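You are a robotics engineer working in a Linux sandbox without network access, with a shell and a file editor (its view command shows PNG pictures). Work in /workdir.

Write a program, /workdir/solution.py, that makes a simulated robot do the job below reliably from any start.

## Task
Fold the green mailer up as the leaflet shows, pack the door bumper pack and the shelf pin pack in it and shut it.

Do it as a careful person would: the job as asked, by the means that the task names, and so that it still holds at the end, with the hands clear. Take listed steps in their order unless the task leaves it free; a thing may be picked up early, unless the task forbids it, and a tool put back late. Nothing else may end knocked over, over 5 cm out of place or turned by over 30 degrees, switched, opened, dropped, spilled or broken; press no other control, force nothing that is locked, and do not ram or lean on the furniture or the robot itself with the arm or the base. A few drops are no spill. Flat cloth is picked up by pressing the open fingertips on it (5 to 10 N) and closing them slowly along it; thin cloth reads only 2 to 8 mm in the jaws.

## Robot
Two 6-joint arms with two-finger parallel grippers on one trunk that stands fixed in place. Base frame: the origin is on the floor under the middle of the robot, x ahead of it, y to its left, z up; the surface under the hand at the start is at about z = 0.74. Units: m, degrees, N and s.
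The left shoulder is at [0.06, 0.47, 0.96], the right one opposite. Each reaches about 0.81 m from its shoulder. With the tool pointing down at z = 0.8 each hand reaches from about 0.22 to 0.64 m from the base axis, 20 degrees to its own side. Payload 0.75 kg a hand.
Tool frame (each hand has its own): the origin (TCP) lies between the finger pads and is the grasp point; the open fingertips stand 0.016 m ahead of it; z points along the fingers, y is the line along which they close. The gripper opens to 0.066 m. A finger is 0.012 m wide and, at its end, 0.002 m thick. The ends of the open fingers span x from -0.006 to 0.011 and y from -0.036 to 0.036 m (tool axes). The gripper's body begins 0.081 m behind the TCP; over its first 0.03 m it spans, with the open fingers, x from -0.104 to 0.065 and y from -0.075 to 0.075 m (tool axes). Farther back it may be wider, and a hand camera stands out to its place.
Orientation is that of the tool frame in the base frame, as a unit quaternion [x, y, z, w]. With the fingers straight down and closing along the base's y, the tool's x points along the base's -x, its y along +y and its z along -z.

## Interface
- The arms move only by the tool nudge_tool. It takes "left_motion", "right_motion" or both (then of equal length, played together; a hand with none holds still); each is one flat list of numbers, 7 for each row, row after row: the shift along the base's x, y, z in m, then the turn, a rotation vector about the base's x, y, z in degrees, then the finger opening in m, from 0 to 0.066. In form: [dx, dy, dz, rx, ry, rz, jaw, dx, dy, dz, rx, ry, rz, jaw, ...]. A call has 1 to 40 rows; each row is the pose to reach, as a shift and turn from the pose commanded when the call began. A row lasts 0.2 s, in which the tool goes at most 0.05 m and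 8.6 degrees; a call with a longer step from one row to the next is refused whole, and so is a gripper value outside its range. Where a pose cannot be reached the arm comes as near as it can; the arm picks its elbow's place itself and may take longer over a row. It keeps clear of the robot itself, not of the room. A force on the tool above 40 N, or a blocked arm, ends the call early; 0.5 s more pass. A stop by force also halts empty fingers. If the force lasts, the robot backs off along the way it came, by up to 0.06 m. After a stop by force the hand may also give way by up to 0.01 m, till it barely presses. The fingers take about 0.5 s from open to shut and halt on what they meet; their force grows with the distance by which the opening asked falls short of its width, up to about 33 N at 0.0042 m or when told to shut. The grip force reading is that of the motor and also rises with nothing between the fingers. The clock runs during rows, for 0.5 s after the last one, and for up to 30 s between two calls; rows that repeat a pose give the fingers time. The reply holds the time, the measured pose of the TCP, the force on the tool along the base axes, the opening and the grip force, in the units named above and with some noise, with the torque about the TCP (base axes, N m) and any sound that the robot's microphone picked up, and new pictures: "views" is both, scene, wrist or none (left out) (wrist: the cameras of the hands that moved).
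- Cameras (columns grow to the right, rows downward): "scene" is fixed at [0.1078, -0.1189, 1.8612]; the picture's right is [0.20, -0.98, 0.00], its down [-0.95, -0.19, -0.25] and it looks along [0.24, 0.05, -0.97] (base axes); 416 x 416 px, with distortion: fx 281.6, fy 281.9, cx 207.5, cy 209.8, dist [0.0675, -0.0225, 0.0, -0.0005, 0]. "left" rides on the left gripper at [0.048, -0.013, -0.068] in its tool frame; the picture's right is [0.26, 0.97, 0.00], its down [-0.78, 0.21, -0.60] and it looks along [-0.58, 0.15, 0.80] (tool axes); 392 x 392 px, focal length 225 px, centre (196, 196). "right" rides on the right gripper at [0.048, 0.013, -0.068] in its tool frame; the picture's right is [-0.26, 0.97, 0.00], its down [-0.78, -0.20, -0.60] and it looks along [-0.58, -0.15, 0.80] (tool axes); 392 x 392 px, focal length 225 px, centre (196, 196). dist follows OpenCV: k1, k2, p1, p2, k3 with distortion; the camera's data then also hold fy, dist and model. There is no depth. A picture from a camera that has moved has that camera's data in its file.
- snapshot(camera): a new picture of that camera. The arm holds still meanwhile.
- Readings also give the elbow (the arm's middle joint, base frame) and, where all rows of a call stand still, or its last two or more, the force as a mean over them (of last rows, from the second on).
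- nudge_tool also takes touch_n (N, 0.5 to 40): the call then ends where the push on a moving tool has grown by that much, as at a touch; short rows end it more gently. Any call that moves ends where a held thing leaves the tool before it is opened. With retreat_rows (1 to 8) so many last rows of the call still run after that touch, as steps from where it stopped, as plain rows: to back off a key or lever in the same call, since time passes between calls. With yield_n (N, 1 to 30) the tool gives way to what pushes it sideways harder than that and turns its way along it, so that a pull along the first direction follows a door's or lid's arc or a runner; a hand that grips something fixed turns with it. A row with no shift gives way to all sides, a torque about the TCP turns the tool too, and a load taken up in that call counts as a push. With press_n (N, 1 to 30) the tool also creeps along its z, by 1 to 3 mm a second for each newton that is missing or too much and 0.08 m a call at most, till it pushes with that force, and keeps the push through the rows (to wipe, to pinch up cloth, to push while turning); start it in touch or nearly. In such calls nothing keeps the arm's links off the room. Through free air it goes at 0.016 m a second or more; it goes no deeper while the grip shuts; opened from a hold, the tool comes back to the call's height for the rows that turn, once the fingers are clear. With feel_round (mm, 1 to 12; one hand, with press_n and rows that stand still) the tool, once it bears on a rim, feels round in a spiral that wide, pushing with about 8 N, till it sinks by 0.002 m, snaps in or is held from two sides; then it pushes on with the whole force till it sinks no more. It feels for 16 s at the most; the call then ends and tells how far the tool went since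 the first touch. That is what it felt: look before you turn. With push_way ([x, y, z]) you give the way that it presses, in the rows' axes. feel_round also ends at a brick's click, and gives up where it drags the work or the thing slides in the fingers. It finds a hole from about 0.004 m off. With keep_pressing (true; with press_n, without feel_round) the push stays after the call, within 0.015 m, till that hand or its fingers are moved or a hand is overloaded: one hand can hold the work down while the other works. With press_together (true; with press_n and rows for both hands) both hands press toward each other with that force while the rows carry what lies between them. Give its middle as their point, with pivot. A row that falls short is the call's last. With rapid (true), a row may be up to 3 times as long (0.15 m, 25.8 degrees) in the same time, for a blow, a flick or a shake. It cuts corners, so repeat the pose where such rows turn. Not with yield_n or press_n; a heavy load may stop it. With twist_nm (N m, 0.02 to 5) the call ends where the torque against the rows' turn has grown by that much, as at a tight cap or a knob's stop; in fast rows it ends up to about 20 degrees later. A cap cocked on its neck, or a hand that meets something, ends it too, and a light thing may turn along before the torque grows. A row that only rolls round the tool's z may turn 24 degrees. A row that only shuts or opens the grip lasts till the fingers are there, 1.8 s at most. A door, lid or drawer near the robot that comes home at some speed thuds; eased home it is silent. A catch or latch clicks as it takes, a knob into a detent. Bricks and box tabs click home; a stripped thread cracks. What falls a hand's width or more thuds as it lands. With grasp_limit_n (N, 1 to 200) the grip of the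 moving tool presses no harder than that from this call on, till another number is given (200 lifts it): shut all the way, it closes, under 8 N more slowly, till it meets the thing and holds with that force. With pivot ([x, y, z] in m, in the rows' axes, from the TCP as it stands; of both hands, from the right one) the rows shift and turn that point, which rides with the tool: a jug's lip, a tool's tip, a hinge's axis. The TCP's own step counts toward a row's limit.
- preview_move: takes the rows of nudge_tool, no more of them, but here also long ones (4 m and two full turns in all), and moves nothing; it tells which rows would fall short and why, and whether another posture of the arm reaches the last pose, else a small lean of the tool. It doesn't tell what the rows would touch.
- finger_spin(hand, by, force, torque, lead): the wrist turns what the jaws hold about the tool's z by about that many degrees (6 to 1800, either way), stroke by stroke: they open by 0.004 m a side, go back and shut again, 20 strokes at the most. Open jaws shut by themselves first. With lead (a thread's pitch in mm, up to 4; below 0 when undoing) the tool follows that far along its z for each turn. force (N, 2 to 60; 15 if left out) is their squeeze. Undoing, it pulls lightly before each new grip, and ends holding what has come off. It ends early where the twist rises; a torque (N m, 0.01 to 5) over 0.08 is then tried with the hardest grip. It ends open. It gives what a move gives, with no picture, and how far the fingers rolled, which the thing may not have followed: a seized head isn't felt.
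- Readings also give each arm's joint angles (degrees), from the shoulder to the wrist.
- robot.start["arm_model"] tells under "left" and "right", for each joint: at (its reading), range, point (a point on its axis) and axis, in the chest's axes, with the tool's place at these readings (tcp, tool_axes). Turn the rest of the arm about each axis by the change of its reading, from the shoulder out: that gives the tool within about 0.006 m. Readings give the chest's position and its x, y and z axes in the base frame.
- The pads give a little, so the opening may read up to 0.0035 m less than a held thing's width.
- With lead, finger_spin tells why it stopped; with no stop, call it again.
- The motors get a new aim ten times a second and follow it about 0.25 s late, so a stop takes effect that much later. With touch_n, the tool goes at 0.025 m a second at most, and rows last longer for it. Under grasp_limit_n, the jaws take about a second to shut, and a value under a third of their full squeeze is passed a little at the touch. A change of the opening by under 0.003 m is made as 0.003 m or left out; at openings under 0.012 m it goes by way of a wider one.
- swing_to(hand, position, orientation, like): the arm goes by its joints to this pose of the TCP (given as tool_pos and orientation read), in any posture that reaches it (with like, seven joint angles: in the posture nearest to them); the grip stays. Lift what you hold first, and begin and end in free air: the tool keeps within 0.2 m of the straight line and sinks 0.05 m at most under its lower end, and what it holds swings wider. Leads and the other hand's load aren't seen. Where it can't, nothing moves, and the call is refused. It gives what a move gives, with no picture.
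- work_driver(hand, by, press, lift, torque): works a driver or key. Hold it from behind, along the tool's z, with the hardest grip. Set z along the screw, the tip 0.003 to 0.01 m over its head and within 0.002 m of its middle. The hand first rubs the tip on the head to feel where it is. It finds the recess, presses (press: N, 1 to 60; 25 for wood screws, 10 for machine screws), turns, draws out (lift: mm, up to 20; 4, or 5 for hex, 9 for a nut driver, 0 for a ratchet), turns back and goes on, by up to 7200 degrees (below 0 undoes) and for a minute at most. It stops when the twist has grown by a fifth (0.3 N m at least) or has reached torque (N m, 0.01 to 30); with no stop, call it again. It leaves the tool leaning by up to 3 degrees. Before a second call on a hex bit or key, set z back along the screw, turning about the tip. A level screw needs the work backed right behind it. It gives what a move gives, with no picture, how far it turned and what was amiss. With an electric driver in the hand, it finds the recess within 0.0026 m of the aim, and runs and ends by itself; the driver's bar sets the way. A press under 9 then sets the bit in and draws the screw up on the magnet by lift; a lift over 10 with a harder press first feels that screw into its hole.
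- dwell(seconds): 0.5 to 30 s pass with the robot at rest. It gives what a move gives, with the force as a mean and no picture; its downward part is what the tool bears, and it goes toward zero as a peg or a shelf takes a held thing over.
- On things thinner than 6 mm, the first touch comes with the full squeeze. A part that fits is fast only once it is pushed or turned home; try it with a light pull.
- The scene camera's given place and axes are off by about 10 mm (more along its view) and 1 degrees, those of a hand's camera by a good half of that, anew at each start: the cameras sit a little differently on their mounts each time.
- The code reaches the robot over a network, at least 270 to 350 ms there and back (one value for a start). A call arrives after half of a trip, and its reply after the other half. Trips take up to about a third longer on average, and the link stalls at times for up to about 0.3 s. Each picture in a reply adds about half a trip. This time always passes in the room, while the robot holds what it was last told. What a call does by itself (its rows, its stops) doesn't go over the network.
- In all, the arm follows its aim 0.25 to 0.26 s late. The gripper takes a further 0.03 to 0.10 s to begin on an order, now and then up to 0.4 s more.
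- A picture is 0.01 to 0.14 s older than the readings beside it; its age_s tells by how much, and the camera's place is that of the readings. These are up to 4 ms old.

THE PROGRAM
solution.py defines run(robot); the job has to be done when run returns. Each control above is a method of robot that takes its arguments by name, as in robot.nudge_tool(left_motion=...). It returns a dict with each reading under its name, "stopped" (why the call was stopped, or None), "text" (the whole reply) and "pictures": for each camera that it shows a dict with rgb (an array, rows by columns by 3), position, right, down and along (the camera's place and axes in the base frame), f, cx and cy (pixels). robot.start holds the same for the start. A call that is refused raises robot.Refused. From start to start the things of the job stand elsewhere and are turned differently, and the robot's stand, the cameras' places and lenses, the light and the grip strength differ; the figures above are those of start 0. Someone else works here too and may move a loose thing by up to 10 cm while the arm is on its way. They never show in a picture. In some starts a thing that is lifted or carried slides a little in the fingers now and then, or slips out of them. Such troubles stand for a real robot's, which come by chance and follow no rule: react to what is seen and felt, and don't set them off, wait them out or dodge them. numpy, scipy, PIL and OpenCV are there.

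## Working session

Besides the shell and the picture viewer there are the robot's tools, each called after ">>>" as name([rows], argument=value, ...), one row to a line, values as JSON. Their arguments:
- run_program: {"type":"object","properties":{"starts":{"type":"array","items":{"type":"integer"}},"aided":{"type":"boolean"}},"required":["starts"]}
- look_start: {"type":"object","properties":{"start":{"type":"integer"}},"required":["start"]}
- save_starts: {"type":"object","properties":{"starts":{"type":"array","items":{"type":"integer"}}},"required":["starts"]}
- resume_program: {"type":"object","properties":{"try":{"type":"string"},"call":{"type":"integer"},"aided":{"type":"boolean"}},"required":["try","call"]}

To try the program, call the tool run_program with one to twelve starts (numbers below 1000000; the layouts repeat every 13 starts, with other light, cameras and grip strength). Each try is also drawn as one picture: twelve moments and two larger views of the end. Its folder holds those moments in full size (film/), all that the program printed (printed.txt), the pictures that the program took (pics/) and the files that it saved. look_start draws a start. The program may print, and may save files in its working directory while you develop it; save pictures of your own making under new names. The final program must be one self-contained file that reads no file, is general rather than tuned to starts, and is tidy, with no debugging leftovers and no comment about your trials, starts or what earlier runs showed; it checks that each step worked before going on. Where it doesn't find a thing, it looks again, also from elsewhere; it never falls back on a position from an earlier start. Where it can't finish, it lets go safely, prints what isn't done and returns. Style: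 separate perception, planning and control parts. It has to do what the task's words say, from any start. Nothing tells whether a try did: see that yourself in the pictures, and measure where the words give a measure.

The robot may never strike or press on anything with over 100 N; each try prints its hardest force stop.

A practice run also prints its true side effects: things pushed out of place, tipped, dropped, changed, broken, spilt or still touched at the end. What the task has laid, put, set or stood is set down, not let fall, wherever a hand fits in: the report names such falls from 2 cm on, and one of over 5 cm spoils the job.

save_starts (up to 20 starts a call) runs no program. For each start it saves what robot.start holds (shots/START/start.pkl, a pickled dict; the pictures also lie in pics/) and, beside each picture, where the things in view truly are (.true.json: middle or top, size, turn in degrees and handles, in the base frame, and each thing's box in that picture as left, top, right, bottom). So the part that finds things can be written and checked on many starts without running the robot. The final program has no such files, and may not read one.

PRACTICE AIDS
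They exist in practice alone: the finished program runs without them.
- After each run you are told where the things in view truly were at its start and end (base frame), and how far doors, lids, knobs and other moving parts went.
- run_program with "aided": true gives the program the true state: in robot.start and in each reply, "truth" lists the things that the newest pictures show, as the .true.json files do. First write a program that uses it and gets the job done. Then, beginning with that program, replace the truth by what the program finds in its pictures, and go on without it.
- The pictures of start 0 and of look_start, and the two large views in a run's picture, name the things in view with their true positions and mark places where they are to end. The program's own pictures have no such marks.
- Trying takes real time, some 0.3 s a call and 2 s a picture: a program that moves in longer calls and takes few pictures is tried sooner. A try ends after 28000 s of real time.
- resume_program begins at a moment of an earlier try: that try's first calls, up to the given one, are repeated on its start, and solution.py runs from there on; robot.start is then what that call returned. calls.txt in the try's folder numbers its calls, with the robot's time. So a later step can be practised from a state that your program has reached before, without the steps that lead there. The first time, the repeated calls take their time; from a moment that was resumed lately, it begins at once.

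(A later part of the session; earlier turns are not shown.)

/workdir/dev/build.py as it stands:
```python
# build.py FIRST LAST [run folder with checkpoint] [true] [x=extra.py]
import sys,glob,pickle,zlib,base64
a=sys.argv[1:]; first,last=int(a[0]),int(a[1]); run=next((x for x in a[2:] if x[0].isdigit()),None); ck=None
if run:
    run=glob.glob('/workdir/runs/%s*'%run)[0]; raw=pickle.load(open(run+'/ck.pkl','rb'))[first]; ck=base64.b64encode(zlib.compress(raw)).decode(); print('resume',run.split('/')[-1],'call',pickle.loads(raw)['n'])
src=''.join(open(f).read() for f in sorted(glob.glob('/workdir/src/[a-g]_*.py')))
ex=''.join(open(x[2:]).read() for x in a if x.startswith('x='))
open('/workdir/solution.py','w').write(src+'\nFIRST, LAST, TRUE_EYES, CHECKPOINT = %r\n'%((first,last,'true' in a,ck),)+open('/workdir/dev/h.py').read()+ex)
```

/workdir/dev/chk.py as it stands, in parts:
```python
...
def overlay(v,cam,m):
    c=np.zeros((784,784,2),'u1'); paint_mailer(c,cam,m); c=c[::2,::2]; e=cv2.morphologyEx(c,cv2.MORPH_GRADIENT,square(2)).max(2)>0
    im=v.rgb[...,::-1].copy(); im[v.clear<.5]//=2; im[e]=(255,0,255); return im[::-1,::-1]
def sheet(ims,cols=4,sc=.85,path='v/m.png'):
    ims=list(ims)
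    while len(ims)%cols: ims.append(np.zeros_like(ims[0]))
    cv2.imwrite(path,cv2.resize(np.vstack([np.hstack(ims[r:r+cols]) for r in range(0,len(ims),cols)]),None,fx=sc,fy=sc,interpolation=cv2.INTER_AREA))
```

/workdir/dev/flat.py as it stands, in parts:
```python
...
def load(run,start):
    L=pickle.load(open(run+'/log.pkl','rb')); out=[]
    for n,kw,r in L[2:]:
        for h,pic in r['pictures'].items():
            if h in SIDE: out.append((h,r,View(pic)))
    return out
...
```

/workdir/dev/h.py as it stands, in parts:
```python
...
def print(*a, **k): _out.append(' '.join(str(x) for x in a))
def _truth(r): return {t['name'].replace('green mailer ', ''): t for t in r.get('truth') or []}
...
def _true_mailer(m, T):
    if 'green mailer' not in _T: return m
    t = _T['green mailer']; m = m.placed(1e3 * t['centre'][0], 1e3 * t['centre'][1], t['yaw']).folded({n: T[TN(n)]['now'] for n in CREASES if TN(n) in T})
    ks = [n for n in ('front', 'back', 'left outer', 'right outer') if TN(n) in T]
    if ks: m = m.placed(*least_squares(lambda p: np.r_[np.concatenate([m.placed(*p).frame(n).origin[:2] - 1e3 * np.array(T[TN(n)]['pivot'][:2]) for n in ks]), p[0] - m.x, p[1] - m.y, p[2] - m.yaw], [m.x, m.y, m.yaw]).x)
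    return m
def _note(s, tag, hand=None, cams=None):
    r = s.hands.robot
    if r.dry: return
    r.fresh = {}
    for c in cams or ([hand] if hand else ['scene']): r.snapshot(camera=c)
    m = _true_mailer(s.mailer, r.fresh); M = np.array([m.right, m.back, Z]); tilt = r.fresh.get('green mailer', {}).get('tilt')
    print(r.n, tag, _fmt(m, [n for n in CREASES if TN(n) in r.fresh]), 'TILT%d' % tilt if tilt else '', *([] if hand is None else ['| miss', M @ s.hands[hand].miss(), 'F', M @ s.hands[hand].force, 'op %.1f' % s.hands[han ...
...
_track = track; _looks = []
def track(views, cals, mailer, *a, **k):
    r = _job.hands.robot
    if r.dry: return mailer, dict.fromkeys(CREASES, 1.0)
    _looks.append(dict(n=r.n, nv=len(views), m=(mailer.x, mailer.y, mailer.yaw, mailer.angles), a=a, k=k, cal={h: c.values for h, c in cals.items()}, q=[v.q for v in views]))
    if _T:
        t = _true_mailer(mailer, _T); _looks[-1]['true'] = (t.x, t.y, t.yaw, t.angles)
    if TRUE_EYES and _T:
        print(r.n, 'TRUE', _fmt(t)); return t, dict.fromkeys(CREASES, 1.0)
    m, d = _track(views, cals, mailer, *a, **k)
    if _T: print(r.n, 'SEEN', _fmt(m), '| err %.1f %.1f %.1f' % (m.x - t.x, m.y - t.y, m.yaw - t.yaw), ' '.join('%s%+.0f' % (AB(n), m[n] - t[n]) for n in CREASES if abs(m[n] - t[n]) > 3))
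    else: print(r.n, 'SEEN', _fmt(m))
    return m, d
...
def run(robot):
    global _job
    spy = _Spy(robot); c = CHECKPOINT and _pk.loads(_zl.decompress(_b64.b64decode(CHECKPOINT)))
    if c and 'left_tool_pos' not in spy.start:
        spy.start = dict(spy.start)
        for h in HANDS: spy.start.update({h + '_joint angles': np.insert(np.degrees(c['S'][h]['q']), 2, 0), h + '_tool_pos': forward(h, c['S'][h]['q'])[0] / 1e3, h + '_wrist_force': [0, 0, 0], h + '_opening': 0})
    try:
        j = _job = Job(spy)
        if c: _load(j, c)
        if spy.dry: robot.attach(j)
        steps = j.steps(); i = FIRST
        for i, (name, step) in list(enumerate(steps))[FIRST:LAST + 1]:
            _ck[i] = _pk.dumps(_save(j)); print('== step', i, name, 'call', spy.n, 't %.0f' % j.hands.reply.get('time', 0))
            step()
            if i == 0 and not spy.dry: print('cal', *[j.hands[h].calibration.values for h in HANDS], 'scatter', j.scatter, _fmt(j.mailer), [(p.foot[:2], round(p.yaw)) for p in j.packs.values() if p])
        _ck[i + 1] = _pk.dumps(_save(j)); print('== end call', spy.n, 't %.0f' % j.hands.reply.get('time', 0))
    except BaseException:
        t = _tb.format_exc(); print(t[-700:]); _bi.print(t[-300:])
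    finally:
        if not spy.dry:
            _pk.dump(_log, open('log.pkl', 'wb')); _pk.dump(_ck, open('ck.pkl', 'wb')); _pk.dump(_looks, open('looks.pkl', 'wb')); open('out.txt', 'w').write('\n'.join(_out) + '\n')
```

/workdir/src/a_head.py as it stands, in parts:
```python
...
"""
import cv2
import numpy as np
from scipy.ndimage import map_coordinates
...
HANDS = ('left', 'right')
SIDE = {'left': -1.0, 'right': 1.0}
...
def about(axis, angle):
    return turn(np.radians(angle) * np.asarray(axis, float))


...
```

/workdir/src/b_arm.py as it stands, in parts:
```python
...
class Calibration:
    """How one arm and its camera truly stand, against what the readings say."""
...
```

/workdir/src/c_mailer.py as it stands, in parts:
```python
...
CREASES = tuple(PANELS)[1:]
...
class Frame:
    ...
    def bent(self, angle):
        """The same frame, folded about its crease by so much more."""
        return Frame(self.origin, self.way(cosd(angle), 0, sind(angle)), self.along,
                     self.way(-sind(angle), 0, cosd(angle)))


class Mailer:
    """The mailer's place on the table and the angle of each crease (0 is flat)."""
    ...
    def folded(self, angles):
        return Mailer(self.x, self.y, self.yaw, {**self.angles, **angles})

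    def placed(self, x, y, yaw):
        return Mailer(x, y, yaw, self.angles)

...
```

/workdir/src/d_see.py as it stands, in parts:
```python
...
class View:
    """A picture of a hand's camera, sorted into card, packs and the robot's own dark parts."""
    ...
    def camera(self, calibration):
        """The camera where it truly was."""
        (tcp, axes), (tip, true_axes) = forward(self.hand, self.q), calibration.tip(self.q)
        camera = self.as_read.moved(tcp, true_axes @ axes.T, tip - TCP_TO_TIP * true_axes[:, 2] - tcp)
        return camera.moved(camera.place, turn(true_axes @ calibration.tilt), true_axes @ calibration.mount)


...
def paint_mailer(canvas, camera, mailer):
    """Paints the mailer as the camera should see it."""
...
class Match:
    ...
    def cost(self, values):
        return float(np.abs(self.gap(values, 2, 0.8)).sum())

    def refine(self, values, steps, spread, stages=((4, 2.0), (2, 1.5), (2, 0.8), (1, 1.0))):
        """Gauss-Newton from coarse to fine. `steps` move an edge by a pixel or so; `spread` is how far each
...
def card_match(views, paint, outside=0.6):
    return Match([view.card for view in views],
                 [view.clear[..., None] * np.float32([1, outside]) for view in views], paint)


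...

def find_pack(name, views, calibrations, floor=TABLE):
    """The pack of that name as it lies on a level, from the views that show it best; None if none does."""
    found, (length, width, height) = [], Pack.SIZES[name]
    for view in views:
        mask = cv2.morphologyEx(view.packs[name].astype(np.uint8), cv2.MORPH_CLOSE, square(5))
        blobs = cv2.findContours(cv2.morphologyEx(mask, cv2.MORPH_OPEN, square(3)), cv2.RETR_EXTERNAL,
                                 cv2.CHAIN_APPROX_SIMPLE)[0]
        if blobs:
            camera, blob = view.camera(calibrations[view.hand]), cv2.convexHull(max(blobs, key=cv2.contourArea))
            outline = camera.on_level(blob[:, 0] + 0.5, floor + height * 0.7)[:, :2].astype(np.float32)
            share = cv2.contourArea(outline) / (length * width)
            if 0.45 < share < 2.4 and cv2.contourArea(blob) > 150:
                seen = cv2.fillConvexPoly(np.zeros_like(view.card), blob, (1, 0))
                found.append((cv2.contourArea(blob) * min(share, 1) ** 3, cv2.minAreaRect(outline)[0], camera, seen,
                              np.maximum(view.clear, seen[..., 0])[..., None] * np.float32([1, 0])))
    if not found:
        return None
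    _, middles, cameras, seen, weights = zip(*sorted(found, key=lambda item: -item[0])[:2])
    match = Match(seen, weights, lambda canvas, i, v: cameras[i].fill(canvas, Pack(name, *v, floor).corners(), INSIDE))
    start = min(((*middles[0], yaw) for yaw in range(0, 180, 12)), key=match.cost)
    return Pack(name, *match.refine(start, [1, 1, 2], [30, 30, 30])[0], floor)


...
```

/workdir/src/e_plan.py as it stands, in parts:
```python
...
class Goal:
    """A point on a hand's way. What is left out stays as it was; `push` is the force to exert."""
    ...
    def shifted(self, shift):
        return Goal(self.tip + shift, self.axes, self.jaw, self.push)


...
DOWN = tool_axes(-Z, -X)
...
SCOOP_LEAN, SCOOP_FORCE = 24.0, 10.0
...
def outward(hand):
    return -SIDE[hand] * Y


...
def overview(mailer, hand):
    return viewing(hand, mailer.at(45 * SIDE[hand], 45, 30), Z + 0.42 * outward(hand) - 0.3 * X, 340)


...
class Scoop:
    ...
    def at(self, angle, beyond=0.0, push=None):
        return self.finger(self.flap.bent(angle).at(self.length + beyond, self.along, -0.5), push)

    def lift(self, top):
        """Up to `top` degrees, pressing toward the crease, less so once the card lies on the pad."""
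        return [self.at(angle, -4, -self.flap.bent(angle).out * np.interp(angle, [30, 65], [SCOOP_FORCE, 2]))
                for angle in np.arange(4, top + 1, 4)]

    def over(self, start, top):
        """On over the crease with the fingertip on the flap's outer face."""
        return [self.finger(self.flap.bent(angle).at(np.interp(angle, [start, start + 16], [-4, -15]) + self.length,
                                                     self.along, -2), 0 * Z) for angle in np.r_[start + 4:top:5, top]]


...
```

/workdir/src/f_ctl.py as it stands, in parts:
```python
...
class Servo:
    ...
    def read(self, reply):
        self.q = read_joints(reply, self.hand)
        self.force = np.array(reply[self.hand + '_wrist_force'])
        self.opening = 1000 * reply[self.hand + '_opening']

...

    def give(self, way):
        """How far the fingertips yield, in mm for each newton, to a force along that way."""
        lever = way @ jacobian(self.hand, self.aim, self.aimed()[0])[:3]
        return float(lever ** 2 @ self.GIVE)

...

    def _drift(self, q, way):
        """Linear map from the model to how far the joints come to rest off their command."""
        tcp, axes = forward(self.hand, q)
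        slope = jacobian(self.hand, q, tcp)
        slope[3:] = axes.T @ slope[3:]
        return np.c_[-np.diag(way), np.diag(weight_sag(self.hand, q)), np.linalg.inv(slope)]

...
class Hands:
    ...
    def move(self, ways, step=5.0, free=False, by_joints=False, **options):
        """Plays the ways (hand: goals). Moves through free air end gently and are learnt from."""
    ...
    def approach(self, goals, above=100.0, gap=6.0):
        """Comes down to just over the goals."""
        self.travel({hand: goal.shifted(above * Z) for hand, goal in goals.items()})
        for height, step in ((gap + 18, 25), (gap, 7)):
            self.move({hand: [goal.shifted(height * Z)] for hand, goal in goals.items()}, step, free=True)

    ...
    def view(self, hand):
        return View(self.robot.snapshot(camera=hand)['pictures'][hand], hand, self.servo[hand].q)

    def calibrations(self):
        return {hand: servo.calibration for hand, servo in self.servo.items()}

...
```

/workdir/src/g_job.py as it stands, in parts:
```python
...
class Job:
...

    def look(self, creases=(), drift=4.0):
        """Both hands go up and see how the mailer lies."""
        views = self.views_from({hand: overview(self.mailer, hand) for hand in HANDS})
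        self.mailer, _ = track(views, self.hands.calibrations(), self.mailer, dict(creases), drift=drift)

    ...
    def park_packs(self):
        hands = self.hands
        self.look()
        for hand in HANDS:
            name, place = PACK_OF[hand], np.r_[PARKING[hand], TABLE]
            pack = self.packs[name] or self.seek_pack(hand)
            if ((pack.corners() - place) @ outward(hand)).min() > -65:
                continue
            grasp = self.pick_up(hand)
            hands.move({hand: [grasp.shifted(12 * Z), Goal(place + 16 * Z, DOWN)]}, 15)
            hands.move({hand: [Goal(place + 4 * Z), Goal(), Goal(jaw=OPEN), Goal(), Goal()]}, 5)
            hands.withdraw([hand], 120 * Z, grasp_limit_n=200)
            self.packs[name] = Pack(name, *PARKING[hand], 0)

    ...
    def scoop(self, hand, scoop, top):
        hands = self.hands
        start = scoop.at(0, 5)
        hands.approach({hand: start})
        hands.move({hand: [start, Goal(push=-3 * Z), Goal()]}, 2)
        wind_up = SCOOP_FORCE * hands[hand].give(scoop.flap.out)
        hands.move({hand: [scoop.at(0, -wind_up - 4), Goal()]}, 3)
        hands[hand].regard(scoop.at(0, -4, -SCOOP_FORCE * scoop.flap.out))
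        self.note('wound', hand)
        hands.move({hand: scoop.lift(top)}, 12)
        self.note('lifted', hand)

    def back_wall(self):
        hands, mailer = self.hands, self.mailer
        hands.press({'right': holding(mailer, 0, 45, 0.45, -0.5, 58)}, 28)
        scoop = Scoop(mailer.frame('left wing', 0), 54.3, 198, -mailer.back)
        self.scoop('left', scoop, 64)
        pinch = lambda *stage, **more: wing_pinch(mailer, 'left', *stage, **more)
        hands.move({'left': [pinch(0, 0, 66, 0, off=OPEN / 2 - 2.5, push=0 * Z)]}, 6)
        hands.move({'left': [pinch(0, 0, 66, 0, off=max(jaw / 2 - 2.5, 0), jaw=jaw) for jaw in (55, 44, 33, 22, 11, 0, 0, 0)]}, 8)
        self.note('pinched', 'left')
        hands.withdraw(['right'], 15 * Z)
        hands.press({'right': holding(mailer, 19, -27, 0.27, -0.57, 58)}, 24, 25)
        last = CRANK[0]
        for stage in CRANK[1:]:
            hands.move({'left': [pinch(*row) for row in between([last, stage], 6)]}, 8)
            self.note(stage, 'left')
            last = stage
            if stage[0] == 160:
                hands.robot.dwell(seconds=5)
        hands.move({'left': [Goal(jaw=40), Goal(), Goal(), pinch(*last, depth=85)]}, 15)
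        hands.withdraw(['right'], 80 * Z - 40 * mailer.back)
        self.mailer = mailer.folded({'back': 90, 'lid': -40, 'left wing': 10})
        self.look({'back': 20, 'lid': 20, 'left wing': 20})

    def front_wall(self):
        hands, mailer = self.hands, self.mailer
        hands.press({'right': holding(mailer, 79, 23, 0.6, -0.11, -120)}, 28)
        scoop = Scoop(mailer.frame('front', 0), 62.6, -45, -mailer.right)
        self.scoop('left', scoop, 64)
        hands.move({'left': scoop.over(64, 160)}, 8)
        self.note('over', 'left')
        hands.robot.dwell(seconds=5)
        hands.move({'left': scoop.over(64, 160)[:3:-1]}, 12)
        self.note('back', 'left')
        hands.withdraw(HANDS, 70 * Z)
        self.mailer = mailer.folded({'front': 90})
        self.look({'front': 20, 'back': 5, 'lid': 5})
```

>>> run_program(starts=[4,2], aided=true)

```text
start 4: the program ran to its end; ended at 339 s after 136 calls; force stops 0; side effects: none; picture: runs/021_start4/film.png
truly, at the start (base frame, m): green mailer middle [0.334, 0.038, 0.741], turned -94.0 degrees; door bumper pack middle [0.454, -0.21, 0.749], turned 110.0 degrees; green mailer inside top [0.338, 0.038, 0.743], turned -94.0 degrees; shelf pin pack middle [0.48, 0.357, 0.749], turned -172.0 degrees; green mailer right outer wall middle [0.323, -0.097, 0.741], turned to 0.0 degrees (shut 90.0, open 0.0); green mailer right wall top middle [0.321, -0.131, 0.741], turned to 0.0 degrees (shut 90.0, open 0.0); green mailer right back ear middle [0.418, -0.098, 0.741], turned to 0.0 degrees (shut 90.0, open 0.0); green mailer right inner wall middle [0.318, -0.166, 0.741], turned to 0.0 degrees (shut 90.0, open 0.0); green mailer right front ear middle [0.23, -0.083, 0.741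], turned to -0.0 degrees (shut 90.0, open 0.0); green mailer back wall middle [0.429, 0.031, 0.741], turned to -0.0 degrees (shut 90.0, open 0.0); green mailer front wall middle [0.239, 0.045, 0.741], turned to 0.0 degrees (shut 90.0, open 0.0); green mailer left wall top middle [0.347, 0.207, 0.741], turned to 0.0 degrees (shut 90.0, open 0.0); green mailer right lid wing middle [0.515, -0.092, 0.741], turned to 0.0 degrees (shut 90.0, open 0.0); green mailer left inner wall middle [0.349, 0.241, 0.741], turned to 0.0 degrees (shut 90.0, open 0.0); green mailer left outer wall middle [0.344, 0.173, 0.741], turned to 0.0 degrees (shut 90.0, open 0.0); green mailer lid middle [0.523, 0.023, 0.741], turned to -0.0 degrees (shut 90.0, open 0.0)
truly, at the end (base frame, m): green mailer middle [0.413, 0.085, 0.741], turned -80.0 degrees; door bumper pack middle [0.433, -0.225, 0.749], turned 88.0 degrees; green mailer inside top [0.417, 0.086, 0.743], turned -80.0 degrees; shelf pin pack middle [0.471, 0.377, 0.749], turned 169.0 degrees; green mailer right outer wall middle [0.436, -0.048, 0.742], turned to 0.0 degrees (shut 90.0, open 0.0); green mailer right wall top middle [0.442, -0.082, 0.742], turned to 0.1 degrees (shut 90.0, open 0.0); green mailer left wall top middle [0.385, 0.253, 0.742], turned to 0.2 degrees (shut 90.0, open 0.0); green mailer left outer wall middle [0.391, 0.218, 0.742], turned to 0.0 degrees (shut 90.0, open 0.0); green mailer left inner wall middle [0.379, 0.287, 0.742], turned to 0.0 degrees (shut 90.0, open 0.0); green mailer right front ear middle [0.342, -0.057, 0.742], turned to 0.0 degrees (shut 90.0, open 0.0); green mailer right inner wall middle [0.448, -0.116, 0.742], turned to -0.0 degrees (shut 90.0, open 0.0); green mailer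 left back ear middle [0.485, 0.228, 0.742], turned to 0.1 degrees (shut 90.0, open 0.0); green mailer right back ear middle [0.528, -0.026, 0.742], turned to 0.1 degrees (shut 90.0, open 0.0); green mailer left front ear middle [0.299, 0.196, 0.742], turned to 0.0 degrees (shut 90.0, open 0.0); green mailer front wall middle [0.319, 0.069, 0.742], turned to 1.1 degrees (shut 90.0, open 0.0); green mailer back wall middle [0.508, 0.101, 0.741], turned to -0.0 degrees (shut 90.0, open 0.0)
truly, parts that move: green mailer right outer wall turns from 90 (shut) to 0 (open) degrees: 0 at the start, 0 to 0 on the way, 0 at the end; green mailer right wall top turns from 90 (shut) to 0 (open) degrees: 0 at the start, 0 to 0.1 on the way, 0.1 at the end; green mailer right back ear turns from 90 (shut) to 0 (open) degrees: 0 at the start, 0 to 0.1 on the way, 0.1 at the end; green mailer right inner wall turns from 90 (shut) to 0 (open) degrees: 0 at the start, 0 to 0 on the way, -0 at the end; green mailer right front ear turns from 90 (shut) to 0 (open) degrees: -0 at the start, -0 to -0 on the way, 0 at the end; green mailer back wall turns from 90 (shut) to 0 (open) degrees: -0 at the start, -0 to -0 on the way, -0 at the end; green mailer front wall turns from 90 (shut) to 0 (open) degrees: 0 at the start, 0 to 1.1 on the way, 1.1 at the end; green mailer left wall top turns from 90 (shut) to 0 (open) degrees: 0 at the start, 0 to 0.2 on the way, 0.2 at the end

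start 2: the program ran to its end; ended at 336 s after 127 calls; force stops 0; side effects: none; picture: runs/021_start2/film.png
truly, at the start (base frame, m): green mailer middle [0.391, 0.169, 0.741], turned -59.0 degrees; door bumper pack middle [0.458, -0.232, 0.749], turned -157.0 degrees; green mailer inside top [0.394, 0.171, 0.743], turned -59.0 degrees; shelf pin pack middle [0.522, 0.496, 0.749], turned 164.0 degrees; green mailer left outer wall middle [0.32, 0.284, 0.741], turned to 0.0 degrees (shut 90.0, open 0.0); green mailer left wall top middle [0.302, 0.314, 0.741], turned to 0.0 degrees (shut 90.0, open 0.0); green mailer left back ear middle [0.404, 0.328, 0.741], turned to 0.0 degrees (shut 90.0, open 0.0); green mailer left inner wall middle [0.284, 0.343, 0.741], turned to 0.0 degrees (shut 90.0, open 0.0); green mailer left front ear middle [0.243, 0.23, 0.741], turned to -0.0 degrees (shut 90.0, open 0.0); green mailer back wall middle [0.473, 0.219, 0.741], turned to -0.0 degrees (shut 90.0, open 0.0); green mailer right front ear middle [0.378, 0.01, 0.741], turned to -0.0 degrees (shut 90.0, open 0.0); green mailer front wall middle [0.31, 0.119, 0.741], turned to 0.0 degrees (shut 90.0, open 0.0); green mailer left lid wing middle [0.493, 0.367, 0.741], turned to 0.0 degrees (shut 90.0, open 0.0); green mailer lid middle [0.553, 0.268, 0.741], turned to -0.0 degrees (shut 90.0, open 0.0); green mailer right wall top middle [0.48, 0.024, 0.741], turned to 0.0 degrees (shut 90.0, open 0.0); green mailer right outer wall middle [0.461, 0.054, 0.741], turned to 0.0 degrees (shut 90.0, open 0.0)
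truly, at the end (base frame, m): green mailer middle [0.418, 0.088, 0.741], turned -79.0 degrees; door bumper pack middle [0.457, -0.256, 0.749], turned -137.0 degrees; green mailer inside top [0.421, 0.089, 0.743], turned -79.0 degrees; shelf pin pack middle [0.522, 0.496, 0.749], turned 164.0 degrees; green mailer left wall top middle [0.385, 0.255, 0.742], turned to 0.1 degrees (shut 90.0, open 0.0); green mailer right outer wall middle [0.443, -0.044, 0.742], turned to 0.0 degrees (shut 90.0, open 0.0); green mailer left outer wall middle [0.392, 0.221, 0.741], turned to -0.0 degrees (shut 90.0, open 0.0); green mailer right wall top middle [0.45, -0.078, 0.742], turned to 0.0 degrees (shut 90.0, open 0.0); green mailer left inner wall middle [0.378, 0.289, 0.742], turned to -0.0 degrees (shut 90.0, open 0.0); green mailer right inner wall middle [0.457, -0.112, 0.742], turned to -0.0 degrees (shut 90.0, open 0.0); green mailer right front ear middle [0.35, -0.056, 0.742], turned to 0.0 degrees (shut 90.0, open 0.0); green mailer left back ear middle [0.485, 0.233, 0.742], turned to 0.0 degrees (shut 90.0, open 0.0); green mailer left front ear middle [0.3, 0.196, 0.742], turned to 0.0 degrees (shut 90.0, open 0.0); green mailer right back ear middle [0.535, -0.02, 0.742], turned to 0.0 degrees (shut 90.0, open 0.0); green mailer front wall middle [0.324, 0.07, 0.742], turned to 0.8 degrees (shut 90.0, open 0.0); green mailer back wall middle [0.511, 0.107, 0.741], turned to -0.0 degrees (shut 90.0, open 0.0)
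truly, parts that move: green mailer left outer wall turns from 90 (shut) to 0 (open) degrees: 0 at the start, 0 to 0 on the way, -0 at the end; green mailer left wall top turns from 90 (shut) to 0 (open) degrees: 0 at the start, 0 to 0.1 on the way, 0.1 at the end; green mailer left back ear turns from 90 (shut) to 0 (open) degrees: 0 at the start, 0 to 0 on the way, 0 at the end; green mailer left inner wall turns from 90 (shut) to 0 (open) degrees: 0 at the start, 0 to 0 on the way, -0 at the end; green mailer left front ear turns from 90 (shut) to 0 (open) degrees: -0 at the start, -0 to -0 on the way, 0 at the end; green mailer back wall turns from 90 (shut) to 0 (open) degrees: -0 at the start, -0 to -0 on the way, -0 at the end; green mailer right front ear turns from 90 (shut) to 0 (open) degrees: -0 at the start, -0 to -0 on the way, 0 at the end; green mailer front wall turns from 90 (shut) to 0 (open) degrees: 0 at the start, 0 to 0.8 on the way, 0.8 at the end
```

```bash
cd /workdir; for r in runs/021_*; do echo $r; cut -c1-330 $r/out.txt | tr -s ' '; done
```

```text
runs/021_start2
== step 0 find the mailer call 0 t 0
cal [-0.8 -0. 0.3 1.9 1.8 1.1 2.7 2.1 2.2 -2.8 -2.4 -8. 0.3 0. 0. ] [ 0.8 0.1 -0.4 -1.1 -1. -0.9 -2.7 -2.1 -0.6 -1.4 0.2 -9.8 -0.1 0.1 -0.1] scatter [1.2 0.6 0.7 0.6 1.2 1. 1.2 1.1 1.7 0.8 1.3 1.5 1.5 0.9] @387 170 -58.1 [(array([ 456.1, -228.2]), 30), (array([514.7, 497.1]), 168)]
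== step 1 clear the packs away call 26 t 73
30 TRUE @391 169 -58.6 
== step 2 bring the blank within reach call 40 t 121
44 TRUE @391 169 -58.6 
54 TRUE @418 95 -73.0 
64 TRUE @415 89 -76.1 
== step 3 fold the back wall call 64 t 178
74 wound @414 88 -76.9 | miss [-2.4 10.8 -0.1] F [-10.8 -8.8 9. ] op 66.1
76 lifted @414 88 -76.9 | miss [-0.3 -0.6 -1.3] F [-3.2 -3.8 0.4] op 65.9
79 pinched @414 88 -76.9 | miss [ 0.4 0.3 -2.8] F [ 3.4 5.6 -1.9] op 0.0
86 (20, 3, 45, 5) @415 88 -77.0 | miss [ 0.3 1.2 -1.5] F [ 1.8 3.2 -3. ] op 0.0
88 (45, 5, 10, 12) @414 88 -76.9 | miss [-1.4 0.6 1.2] F [-1.3 -2.9 1.7] op 0.0
90 (70, 0, -10, 15) @414 88 -76.9 | miss [ 0.2 0.2 -0.3] F [-0.9 -3.2 1.8] op 0.0
92 (85, -35, -10, 18) @414 88 -77.1 | miss [0.1 0.5 0.5] F [-1.2 -2.3 1.7] op 0.0
94 (120, -55, 0, 22) @414 87 -77.1 | miss [ 0.6 0.1 -0.6] F [ 0.4 2.7 -2.5] op 0.0
96 (160, -70, 0, 25) @414 87 -77.1 | miss [-0. 0.8 0.8] F [ 0.8 1.2 -3.1] op 0.0
99 (120, -55, 0, 22) @414 87 -77.1 | miss [ 0.1 -0.3 -0.7] F [-1.3 -2. 1.3] op 0.0
101 (92, -40, 0, 18) @414 87 -77.2 | miss [-0.5 0.4 -0.4] F [ 0.6 -3.3 1.4] op 0.0
106 TRUE @414 87 -77.2 
== step 4 fold the front wall call 106 t 278
116 wound @415 87 -76.9 | miss [ 3.1 -8.5 0.2] F [ -9.7 -10.2 13.9] op 66.1
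118 lifted @418 88 -79.0 | miss [-1.3 -0.3 -2.5] F [ 0.4 0.1 -3. ] op 66.1
120 over @418 88 -79.0 | miss [ 0.5 -0.5 0.1] F [-1.5 -1.5 1. ] op 66.1
123 back @418 88 -79.0 | miss [-0.1 0.5 -1.2] F [ 1.3 1.7 -2.2] op 66.1
127 TRUE @418 88 -79.0 
== end call 127 t 335
runs/021_start4
== step 0 find the mailer call 0 t 0
cal [ 0.3 -0.2 0.4 0.5 -2.6 -2.5 -0.4 -0.4 0.8 -3.7 5.3 2.5 0.1 0.3 0.1] [ 0.1 -0.1 0.3 -2.5 0.5 2.5 0.4 0.4 0.1 1.6 0.1 1. 0.5 0.2 0.1] scatter [1.2 1.7 0.7 2.1 1.2 0.5 1.6 1.4 1.1 1.9 1.4 1.5 1.1 2.2] @337 34 -95.0 [(array([ 454.7, -217.1]), 109), (array([487.5, 353.1]), 9)]
== step 1 clear the packs away call 26 t 70
30 TRUE @334 38 -94.4 
== step 2 bring the blank within reach call 50 t 140
53 TRUE @334 38 -94.4 
63 TRUE @412 82 -82.7 
73 TRUE @413 87 -78.8 
== step 3 fold the back wall call 73 t 187
83 wound @411 85 -78.9 | miss [3. 6.8 0.4] F [-5.7 -6.4 5.6] op 66.0
85 lifted @411 85 -79.0 | miss [-0.2 -0.4 -2.2] F [-2.7 -5.1 0.1] op 65.8
88 pinched @411 85 -79.0 | miss [ 0.2 0.2 -3.9] F [ 2.3 5. -2.3] op 0.0
95 (20, 3, 45, 5) @411 85 -78.9 | miss [-0.6 1.3 -2. ] F [ 1. 4.8 -2.5] op 0.0
97 (45, 5, 10, 12) @411 85 -79.0 | miss [-0.7 -0. -0.5] F [-0.5 -2.9 1.4] op 0.0
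99 (70, 0, -10, 15) @411 85 -79.0 | miss [-1.1 0.1 -1.3] F [-1.2 -2.8 1.3] op 0.0
101 (85, -35, -10, 18) @411 85 -79.0 | miss [-0.4 0.3 -0.2] F [-0.5 -3.2 1.2] op 0.0
103 (120, -55, 0, 22) @411 85 -78.8 | miss [-1. 0.6 -0.9] F [ 0.5 3.3 -3.4] op 0.0
105 (160, -70, 0, 25) @411 85 -78.8 | miss [-0.1 -0.8 0.4] F [ 1.1 2.8 -2.6] op 0.0
108 (120, -55, 0, 22) @411 85 -78.8 | miss [-0.9 -0.9 0.2] F [-0.1 -2.8 1.2] op 0.0
110 (92, -40, 0, 18) @411 85 -78.8 | miss [-0.7 0.7 1.3] F [-1. -3.4 2. ] op 0.0
115 TRUE @411 85 -78.9 
== step 4 fold the front wall call 115 t 284
125 wound @411 85 -78.8 | miss [ 5.4 -7.3 1.1] F [-11.1 -11.9 17.6] op 66.0
127 lifted @413 85 -80.4 | miss [-1.3 -1.3 -4.3] F [ 1. -0.3 -3.5] op 66.0
129 over @413 85 -80.4 | miss [ 0.3 -0.8 -1.1] F [-3. -2.4 2. ] op 66.0
132 back @413 85 -80.4 | miss [-0.3 0.1 -2.1] F [ 3.8 1.3 -1.8] op 66.0
136 TRUE @413 85 -80.3 
== end call 136 t 338
```

```bash
cd /workdir; cut -c1-260 runs/020_start4/out.txt | tr -s ' '
python3 - <<'E'
p='/workdir/src/g_job.py'; s=open(p).read()
s=s.replace("[grasp.shifted(12 * Z), Goal(place + 16 * Z, DOWN)]","[Goal(grasp.tip + 12 * Z), Goal(place + 16 * Z, DOWN)]")
open(p,'w').write(s)
p='/workdir/dev/h.py'; s=open(p).read()
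s=s.replace("""[m.x, m.y, m.yaw]).x)
    return m
""","""[m.x, m.y, m.yaw]).x)
    a, b = getattr(_job, 'gauge', ((0, 0, 0), (0, 0, 0))); p = about(Z, b[2] - a[2])[:2, :2] @ (m.x - a[0], m.y - a[1])
    return m.placed(p[0] + b[0], p[1] + b[1], m.yaw + b[2] - a[2])
""")
s=s.replace("            if i == 0 and not spy.dry: print(","            if i == 0 and _T and not spy.dry: t = _true_mailer(j.mailer, _truth(spy.start)); j.gauge = (t.x, t.y, t.yaw), (j.mailer.x, j.mailer.y, j.mailer.yaw)\n            if i == 0 and not spy.dry: print(")
open(p,'w').write(s)
E
cat > dev/ev.py <<'E'
# ev.py RUN [look numbers]: track() offline against the truth, with overlays in v/m.png
import sys
exec(open('/workdir/dev/chk.py').read())
AB = lambda n: ''.join(w[0] for w in n.split()) if ' ' in n else n
def looks(run):
    run=glob.glob('/workdir/runs/%s*'%run)[0]; L=pickle.load(open(run+'/log.pkl','rb')); out=[]
    for k in pickle.load(open(run+'/looks.pkl','rb')):
        pics=[(h,p) for n,kw,r,i in L if i<=k['n'] and n=='snapshot' for h,p in r['pictures'].items() if h in HANDS][-k['nv']:]
        k['views']=[View(p,h,q) for (h,p),q in zip(pics,k['q'])]
        for v,(h,p) in zip(k['views'],pics): v.rgb=p['rgb']
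        k['cals']={h:Calibration(h,v) for h,v in k['cal'].items()}; out.append(k)
    return out
if __name__=='__main__':
    ims=[]; K=looks(sys.argv[1])
    for k in [K[int(i)] for i in sys.argv[2:]] or K:
        t0=time.time(); m,d=track(k['views'],k['cals'],Mailer(*k['m']),*k['a'],**k['k']); t=Mailer(*k.get('true',k['m']))
        print(k['n'],'%.1fs'%(time.time()-t0),'err %.1f %.1f %.1f'%(m.x-t.x,m.y-t.y,m.yaw-t.yaw),' '.join('%s=%.0f(%.0f~%.1f)'%(AB(n),m[n],t[n],d[n]) for n in d))
        ims+=[overlay(v,v.camera(k['cals'][v.hand]),m) for v in k['views']]
    sheet(ims[-8:],4 if len(ims)>2 else 2,.8 if len(ims)>2 else 1.3)
E
python3 dev/ev.py 021_start4 0 2 3 4
```

```text
look @378.0 71.0 -86.0 
(5, 3, 11, 5, 0) dn(5.8,-1.2) F-2,11 edge0 in(-1.3,-1.2) F8,4 edge0 up(-1.8,7.6) F2,-3 edge9 in2(-18.1,14.4) F3,1 edge1 @378 70 -86.2 w0.7 b-0.0
(5, 12, 14, 5, 0) dn(5.4,-1.1) F0,12 edge1 in(4.2,-1.4) F12,17 edge1 up(-1.8,5.9) F1,-3 edge8 in2(-22.0,13.5) F3,0 edge0 @378 69 -87.4 w0.3 b0.0
(5, 12, 14, 22, 0) dn(7.0,-1.3) F-0,12 edge0 in(6.2,-1.1) F12,18 edge0 up(-2.3,8.8) F-1,-3 edge10 in2(-21.2,14.5) F3,0 edge0 @379 68 -87.8 w0.4 b-0.0
(5, 12, 14, 22, -12) dn(6.9,0.7) F1,11 edge0 in(6.8,0.1) F13,22 edge0 up(-5.1,13.2) F1,-4 edge13 in2(-6.0,13.2) F5,1 edge13 @379 67 -88.8 w0.7 b-0.0
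(10, 12, 14, 22, -12) dn(5.8,1.1) F-3,11 edge1 in(5.7,0.4) F12,21 edge1 up(-4.8,11.3) F0,-3 edge11 in2(-5.9,13.7) F5,0 edge13 @380 66 -90.0 w0.8 b-0.0
(17, 12, 18, 17, 0) dn(7.7,-1.0) F-0,12 edge1 in(5.8,-1.0) F12,18 edge1 up(-3.5,10.9) F2,-4 edge12 in2(-5.6,11.1) F7,2 edge12 @380 65 -90.9 w1.0 b-0.0
(30, 12, 18, 30, 0) dn(6.4,-0.5) F1,15 edge1 in(4.9,-0.4) F12,20 edge1 up(-4.1,10.3) F0,-4 edge11 in2(-4.4,10.5) F6,1 edge11 @381 64 -91.7 w0.7 b-0.0
30 0.2s err 2.9 -4.1 -0.6 
63 0.2s err 3.1 -4.8 -0.6 
73 0.2s err 3.4 -4.5 -0.7 
115 0.4s err 3.5 -3.6 -0.5 back=98(-0~0.3) lid=-55(-0~0.4) lw=-40(0~0.8)
```

View /workdir/v/m.png

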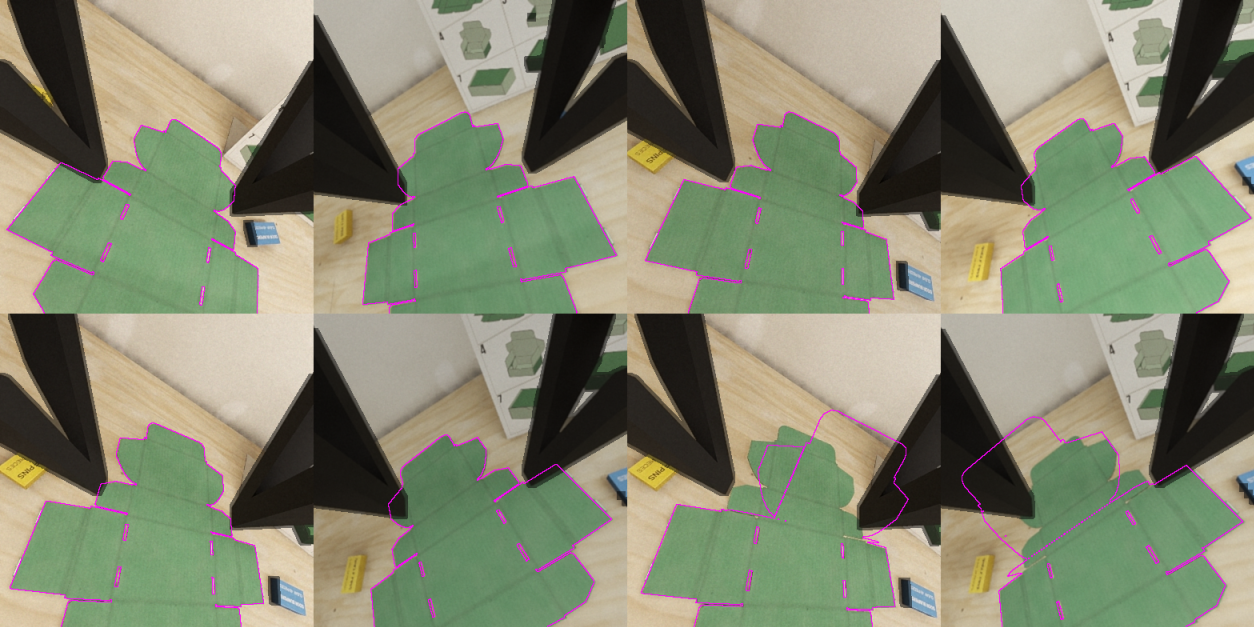

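```bash
cd /workdir; python3 - <<'E'
p='src/d_see.py'; s=open(p).read()
a=s.index('def track('); b=s.index('def find_pack(')
s=s[:a]+'''def track(views, calibrations, mailer, unknown=(), drift=4.0):
    """Fits the mailer's place and its bent creases to the views. Each entry of `unknown` names creases that
    are first tried together over their whole range. Gives the mailer and the remaining doubt of each crease."""
    cameras, loose = [view.camera(calibrations[view.hand]) for view in views], [name for group in unknown for name in group]
    names = [name for name in CREASES if name in loose or mailer[name] != 0]
    model = lambda values: Mailer(*values[:3], dict(zip(names, values[3:])))
    match = card_match(views, lambda canvas, i, values: paint_mailer(canvas, cameras[i], model(values)))
    numbers = lambda guess: np.r_[guess.x, guess.y, guess.yaw, [guess[name] for name in names]]
    steps = np.r_[1, 1, 0.4, [0.4 if name in ('back', 'lid') else 1 for name in names]]
    spread = np.r_[drift, drift, drift / 2, [20 if name in loose else 4 for name in names]]
    for stages in (((8, 2.0),) * (drift > 8) + ((4, 2.0), (4, 0.8)), ((4, 0.8), (2, 1.0), (1, 1.0))):
        for group in unknown:
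            guesses = [mailer] + [mailer.folded(dict(zip(group, angles))) for angles in product(*group.values())]
            mailer = min(guesses, key=lambda guess: match.cost(numbers(guess)))
        values, told = match.refine(numbers(mailer), steps, spread, stages)
        mailer = model(values)
    doubt = np.sqrt(np.diag(np.linalg.inv(told + np.diag(spread ** -2.0))))
    return mailer, dict(zip(names, doubt[3:]))


'''+s[b:]
open(p,'w').write(s)
p='src/a_head.py'; s=open(p).read()
s=s.replace('import cv2\n','from itertools import product\n\nimport cv2\n')
open(p,'w').write(s)
p='src/e_plan.py'; s=open(p).read()
s=s.replace("mailer.at(45 * SIDE[hand], 45, 30), Z + 0.42 * outward(hand) - 0.3 * X, 340)","mailer.at(45 * SIDE[hand], 0, 30), Z + 0.42 * outward(hand) - 0.25 * X, 360)")
a=s.index('    def lift(self'); b=s.index('    def over(')
s=s[:a]+'''    def engage(self):
        """Slides over the table up to the edge, and presses against it."""
        return [self.at(0, -2, -SCOOP_FORCE * (self.flap.out + 0.5 * Z)), Goal()]

    def lift(self, top):
        """Up to `top` degrees, pressing toward the crease, less so once the card lies on the pad."""
        return [self.at(angle, -4, -self.flap.bent(angle).out * np.interp(angle, [30, 65], [SCOOP_FORCE, 2])
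                        - Z * np.interp(angle, [0, 20], [4, 0])) for angle in np.r_[2:12:2, 12:top + 1:4]]

'''+s[b:]
open(p,'w').write(s)
p='src/f_ctl.py'; s=open(p).read()
a=s.index('    def give(self'); b=s.index('    def _drift(')
s=s[:a]+s[b:]
open(p,'w').write(s)
p='src/g_job.py'; s=open(p).read()
a=s.index('        start = scoop.at(0, 5)'); b=s.index("        self.note('wound', hand)")
s=s[:a]+'''        start = scoop.at(0, 4)
        hands.approach({hand: start})
        hands.move({hand: [start, Goal(push=-4 * Z), Goal()]}, 2)
        self.note('landed', hand)
        hands.move({hand: scoop.engage()}, 1.5)
'''+s[b:]
s=s.replace("def look(self, creases=(), drift=4.0):","def look(self, *unknown, drift=4.0):").replace("self.mailer, dict(creases), drift=drift)","self.mailer, unknown, drift)")
s=s.replace("self.look({'back': 20, 'lid': 20, 'left wing': 20})","self.look({'back': range(0, 130, 15), 'lid': range(-60, 30, 15)}, {'left wing': range(-10, 80, 15)})")
s=s.replace("self.look({'front': 20, 'back': 5, 'lid': 5})","self.look({'front': range(0, 130, 10)})")
open(p,'w').write(s)
p='dev/h.py'; s=open(p).read()
s=s.replace("    m = _true_mailer(s.mailer, r.fresh); M","    m = _true_mailer(s.mailer, r.fresh) if _T else s.mailer; M")
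open(p,'w').write(s)
E
cat > dev/out.sh <<'E'
cd /workdir; N=${1:-$(ls runs | tail -1 | cut -c1-3)}; for r in runs/${N}*; do echo $r; grep -v '^cal' $r/out.txt | cut -c1-${2:-200} | tr -s ' '; done
E
python3 dev/build.py 0 4; python3 dev/dry.py 4
```

```text
== step 0 find the mailer call 0 t 0
== step 1 clear the packs away call 26 t 64
== step 2 bring the blank within reach call 50 t 124
== step 3 fold the back wall call 63 t 150
== step 4 fold the front wall call 94 t 241
   70 front_wall hands.press({'right': holding(mailer, 79, 23, 0.6, :: r.d405/rw 8
== end call 111 t 295
dry 81 calls 295 s
```

>>> run_program(starts=[4], aided=true)

```text
start 4: the program ran to its end; ended at 349 s after 138 calls; force stops 0; side effects: none; picture: runs/022_start4/film.png
truly, at the start (base frame, m): green mailer middle [0.334, 0.038, 0.741], turned -94.0 degrees; door bumper pack middle [0.454, -0.21, 0.749], turned 110.0 degrees; green mailer inside top [0.338, 0.038, 0.743], turned -94.0 degrees; shelf pin pack middle [0.48, 0.357, 0.749], turned -172.0 degrees; green mailer right outer wall middle [0.323, -0.097, 0.741], turned to 0.0 degrees (shut 90.0, open 0.0); green mailer right wall top middle [0.321, -0.131, 0.741], turned to 0.0 degrees (shut 90.0, open 0.0); green mailer right back ear middle [0.418, -0.098, 0.741], turned to 0.0 degrees (shut 90.0, open 0.0); green mailer right inner wall middle [0.318, -0.166, 0.741], turned to 0.0 degrees (shut 90.0, open 0.0); green mailer right front ear middle [0.23, -0.083, 0.741], turned to -0.0 degrees (shut 90.0, open 0.0); green mailer back wall middle [0.429, 0.031, 0.741], turned to -0.0 degrees (shut 90.0, open 0.0); green mailer front wall middle [0.239, 0.045, 0.741], turned to 0.0 degrees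 (shut 90.0, open 0.0); green mailer left wall top middle [0.347, 0.207, 0.741], turned to 0.0 degrees (shut 90.0, open 0.0); green mailer right lid wing middle [0.515, -0.092, 0.741], turned to 0.0 degrees (shut 90.0, open 0.0); green mailer left inner wall middle [0.349, 0.241, 0.741], turned to 0.0 degrees (shut 90.0, open 0.0); green mailer left outer wall middle [0.344, 0.173, 0.741], turned to 0.0 degrees (shut 90.0, open 0.0); green mailer lid middle [0.523, 0.023, 0.741], turned to -0.0 degrees (shut 90.0, open 0.0)
truly, at the end (base frame, m): green mailer middle [0.409, 0.09, 0.741], turned -81.0 degrees; door bumper pack middle [0.358, -0.371, 0.749], turned 1.0 degrees; green mailer inside top [0.413, 0.09, 0.743], turned -81.0 degrees; shelf pin pack middle [0.332, 0.455, 0.749], turned -179.0 degrees; green mailer left wall top middle [0.382, 0.257, 0.742], turned to 0.1 degrees (shut 90.0, open 0.0); green mailer left outer wall middle [0.387, 0.223, 0.742], turned to 0.0 degrees (shut 90.0, open 0.0); green mailer right front ear middle [0.337, -0.053, 0.742], turned to 0.0 degrees (shut 90.0, open 0.0); green mailer left inner wall middle [0.376, 0.291, 0.742], turned to 0.0 degrees (shut 90.0, open 0.0); green mailer right wall top middle [0.437, -0.078, 0.742], turned to 0.1 degrees (shut 90.0, open 0.0); green mailer right outer wall middle [0.431, -0.044, 0.742], turned to 0.0 degrees (shut 90.0, open 0.0); green mailer left front ear middle [0.295, 0.201, 0.742], turned to 0.0 degrees (shut 90.0, open 0.0); green mailer right inner wall middle [0.442, -0.112, 0.742], turned to -0.0 degrees (shut 90.0, open 0.0); green mailer left back ear middle [0.481, 0.232, 0.742], turned to 0.1 degrees (shut 90.0, open 0.0); green mailer right back ear middle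 [0.523, -0.022, 0.742], turned to 0.0 degrees (shut 90.0, open 0.0); green mailer front wall middle [0.315, 0.074, 0.742], turned to 0.9 degrees (shut 90.0, open 0.0); green mailer back wall middle [0.504, 0.105, 0.741], turned to -0.0 degrees (shut 90.0, open 0.0)
truly, parts that move: green mailer right outer wall turns from 90 (shut) to 0 (open) degrees: 0 at the start, 0 to 0 on the way, 0 at the end; green mailer right wall top turns from 90 (shut) to 0 (open) degrees: 0 at the start, 0 to 0.1 on the way, 0.1 at the end; green mailer right back ear turns from 90 (shut) to 0 (open) degrees: 0 at the start, 0 to 0.1 on the way, 0 at the end; green mailer right inner wall turns from 90 (shut) to 0 (open) degrees: 0 at the start, 0 to 0 on the way, -0 at the end; green mailer right front ear turns from 90 (shut) to 0 (open) degrees: -0 at the start, -0 to -0 on the way, 0 at the end; green mailer back wall turns from 90 (shut) to 0 (open) degrees: -0 at the start, -0 to -0 on the way, -0 at the end; green mailer front wall turns from 90 (shut) to 0 (open) degrees: 0 at the start, 0 to 0.9 on the way, 0.9 at the end; green mailer left wall top turns from 90 (shut) to 0 (open) degrees: 0 at the start, 0 to 0.1 on the way, 0.1 at the end
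```

```bash
sh /workdir/dev/out.sh
```

```text
runs/022_start4
== step 0 find the mailer call 0 t 0
== step 1 clear the packs away call 26 t 70
30 SEEN @337 34 -95.0 | err 0.2 0.5 -0.0 
== step 2 bring the blank within reach call 50 t 144
53 SEEN @337 34 -95.0 | err 0.3 0.3 -0.0 
63 SEEN @412 80 -83.9 | err 0.2 0.8 -0.1 
73 SEEN @413 87 -80.0 | err 0.0 0.7 -0.1 
== step 3 fold the back wall call 73 t 192
82 landed @411 84 -79.7 | miss [-0.1 0.6 0.4] F [0.8 1.2 7.2] op 64.9
84 wound @410 84 -79.9 | miss [0.4 0.4 0.6] F [-8.3 -5.2 5.7] op 66.0
86 lifted @410 84 -79.9 | miss [ 0.2 -3. -3.6] F [-3.1 -4.3 0.3] op 65.8
89 pinched @410 84 -80.0 | miss [ 0.5 -0.8 -3.2] F [ 3. 6.1 -2.5] op 0.0
96 (20, 3, 45, 5) @410 84 -80.1 | miss [-0. 0.3 -1.6] F [ 1.8 4. -3.1] op 0.0
98 (45, 5, 10, 12) @410 83 -80.1 | miss [ 0. -0.1 0.4] F [-0.7 -2.3 1.6] op 0.0
100 (70, 0, -10, 15) @410 83 -80.1 | miss [ 0.9 -1. -0.8] F [-0. -3.6 0.9] op 0.0
102 (85, -35, -10, 18) @410 83 -80.1 | miss [ 0.6 -1.4 0.2] F [-1.2 -3.2 2.5] op 0.0
104 (120, -55, 0, 22) @410 83 -80.1 | miss [ 0.6 -0.3 1.2] F [-0.1 3.6 -2.3] op 0.0
106 (160, -70, 0, 25) @410 83 -80.1 | miss [ 0.5 -0.1 2. ] F [ 0.2 2.3 -2.6] op 0.0
109 (120, -55, 0, 22) @410 83 -79.9 | miss [ 0.9 -2.2 -0.9] F [-1.3 -2.3 0.7] op 0.0
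111 (92, -40, 0, 18) @410 83 -79.9 | miss [-0.2 -3.8 0.5] F [ 0.3 -2.7 2. ] op 0.0
116 SEEN @411 84 -80.1 back=-3 lid=3 lw=5 | err 0.4 0.5 -0.0 lid+3 lw+4
== step 4 fold the front wall call 116 t 291
125 landed @410 83 -80.1 | miss [ 0.4 -0.6 0.9] F [-1.6 -0.7 14.4] op 65.3
127 wound @410 83 -80.1 | miss [ 1.5 -5.2 1.4] F [-5.8 -8.2 10.2] op 66.0
129 lifted @412 84 -81.3 | miss [-1.3 -0.6 -2.8] F [ 0.2 0.9 -2.5] op 66.0
131 over @412 84 -81.3 | miss [-0.1 -1. 0.2] F [-3.4 -1.8 0.8] op 66.0
134 back @412 84 -81.3 | miss [ 1.4 -0.1 0.5] F [ 4.4 2.3 -2. ] op 66.0
138 SEEN @413 85 -81.3 back=-3 lid=3 lw=5 | err 0.2 0.4 -0.2 lid+3 lw+4
== end call 138 t 348
```

```bash
cd /workdir; ls runs/022_start4/pics | grep png | tr '\n' ' '; cat > dev/pics.py <<'E'
# pics.py RUN n[:cam] ... [s=scale] [c=cols] [z=half width of the crop round the fingertips]
import sys
exec(open('/workdir/dev/chk.py').read())
run=glob.glob('/workdir/runs/%s*'%sys.argv[1])[0]; L=pickle.load(open(run+'/log.pkl','rb')); o=dict(a.split('=') for a in sys.argv[2:] if '=' in a); ims=[]
for a in sys.argv[2:]:
    if '=' in a: continue
    for n,kw,r,i in L:
        if i==int(a):
            for h,p in r['pictures'].items():
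                im=p['rgb'][...,::-1]; im=im if h=='scene' else im[::-1,::-1]; z=int(o.get('z',0))
                if h=='scene': im=im[110:290,110:290] if 'full' not in o else im
                elif z: im=im[196-z:196+z,196-z:196+z]
                im=cv2.resize(im,(392,392),interpolation=cv2.INTER_CUBIC); cv2.putText(im,'%d %s'%(i,h),(3,14),0,.5,(0,0,255),1); ims.append(im)
sheet(ims,int(o.get('c',min(4,len(ims)))),float(o.get('s',.8)))
E
python3 dev/pics.py 022 82 84 86 125 127 129 c=3 s=1
```

```text
000_left.png 000_right.png 000_scene.png 002_left.png 003_right.png 006_left.png 007_right.png 011_left.png 012_right.png 016_left.png 017_right.png 020_left.png 021_right.png 025_left.png 026_right.png 029_left.png 030_right.png 033_left.png 034_right.png 038_left.png 039_right.png 042_left.png 055_right.png 068_left.png 069_right.png 080_left.png 081_right.png 092_left.png 093_right.png 104_left.png 106_left.png 109_left.png 112_left.png 120_left.png 122_left.png 125_left.png 127_left.png 129_left.png 131_left.png 135_left.png 137_left.png 142_left.png 143_right.png 153_left.png 155_left.png 157_left.png 160_left.png 163_left.png 167_left.png 168_right.png 
```

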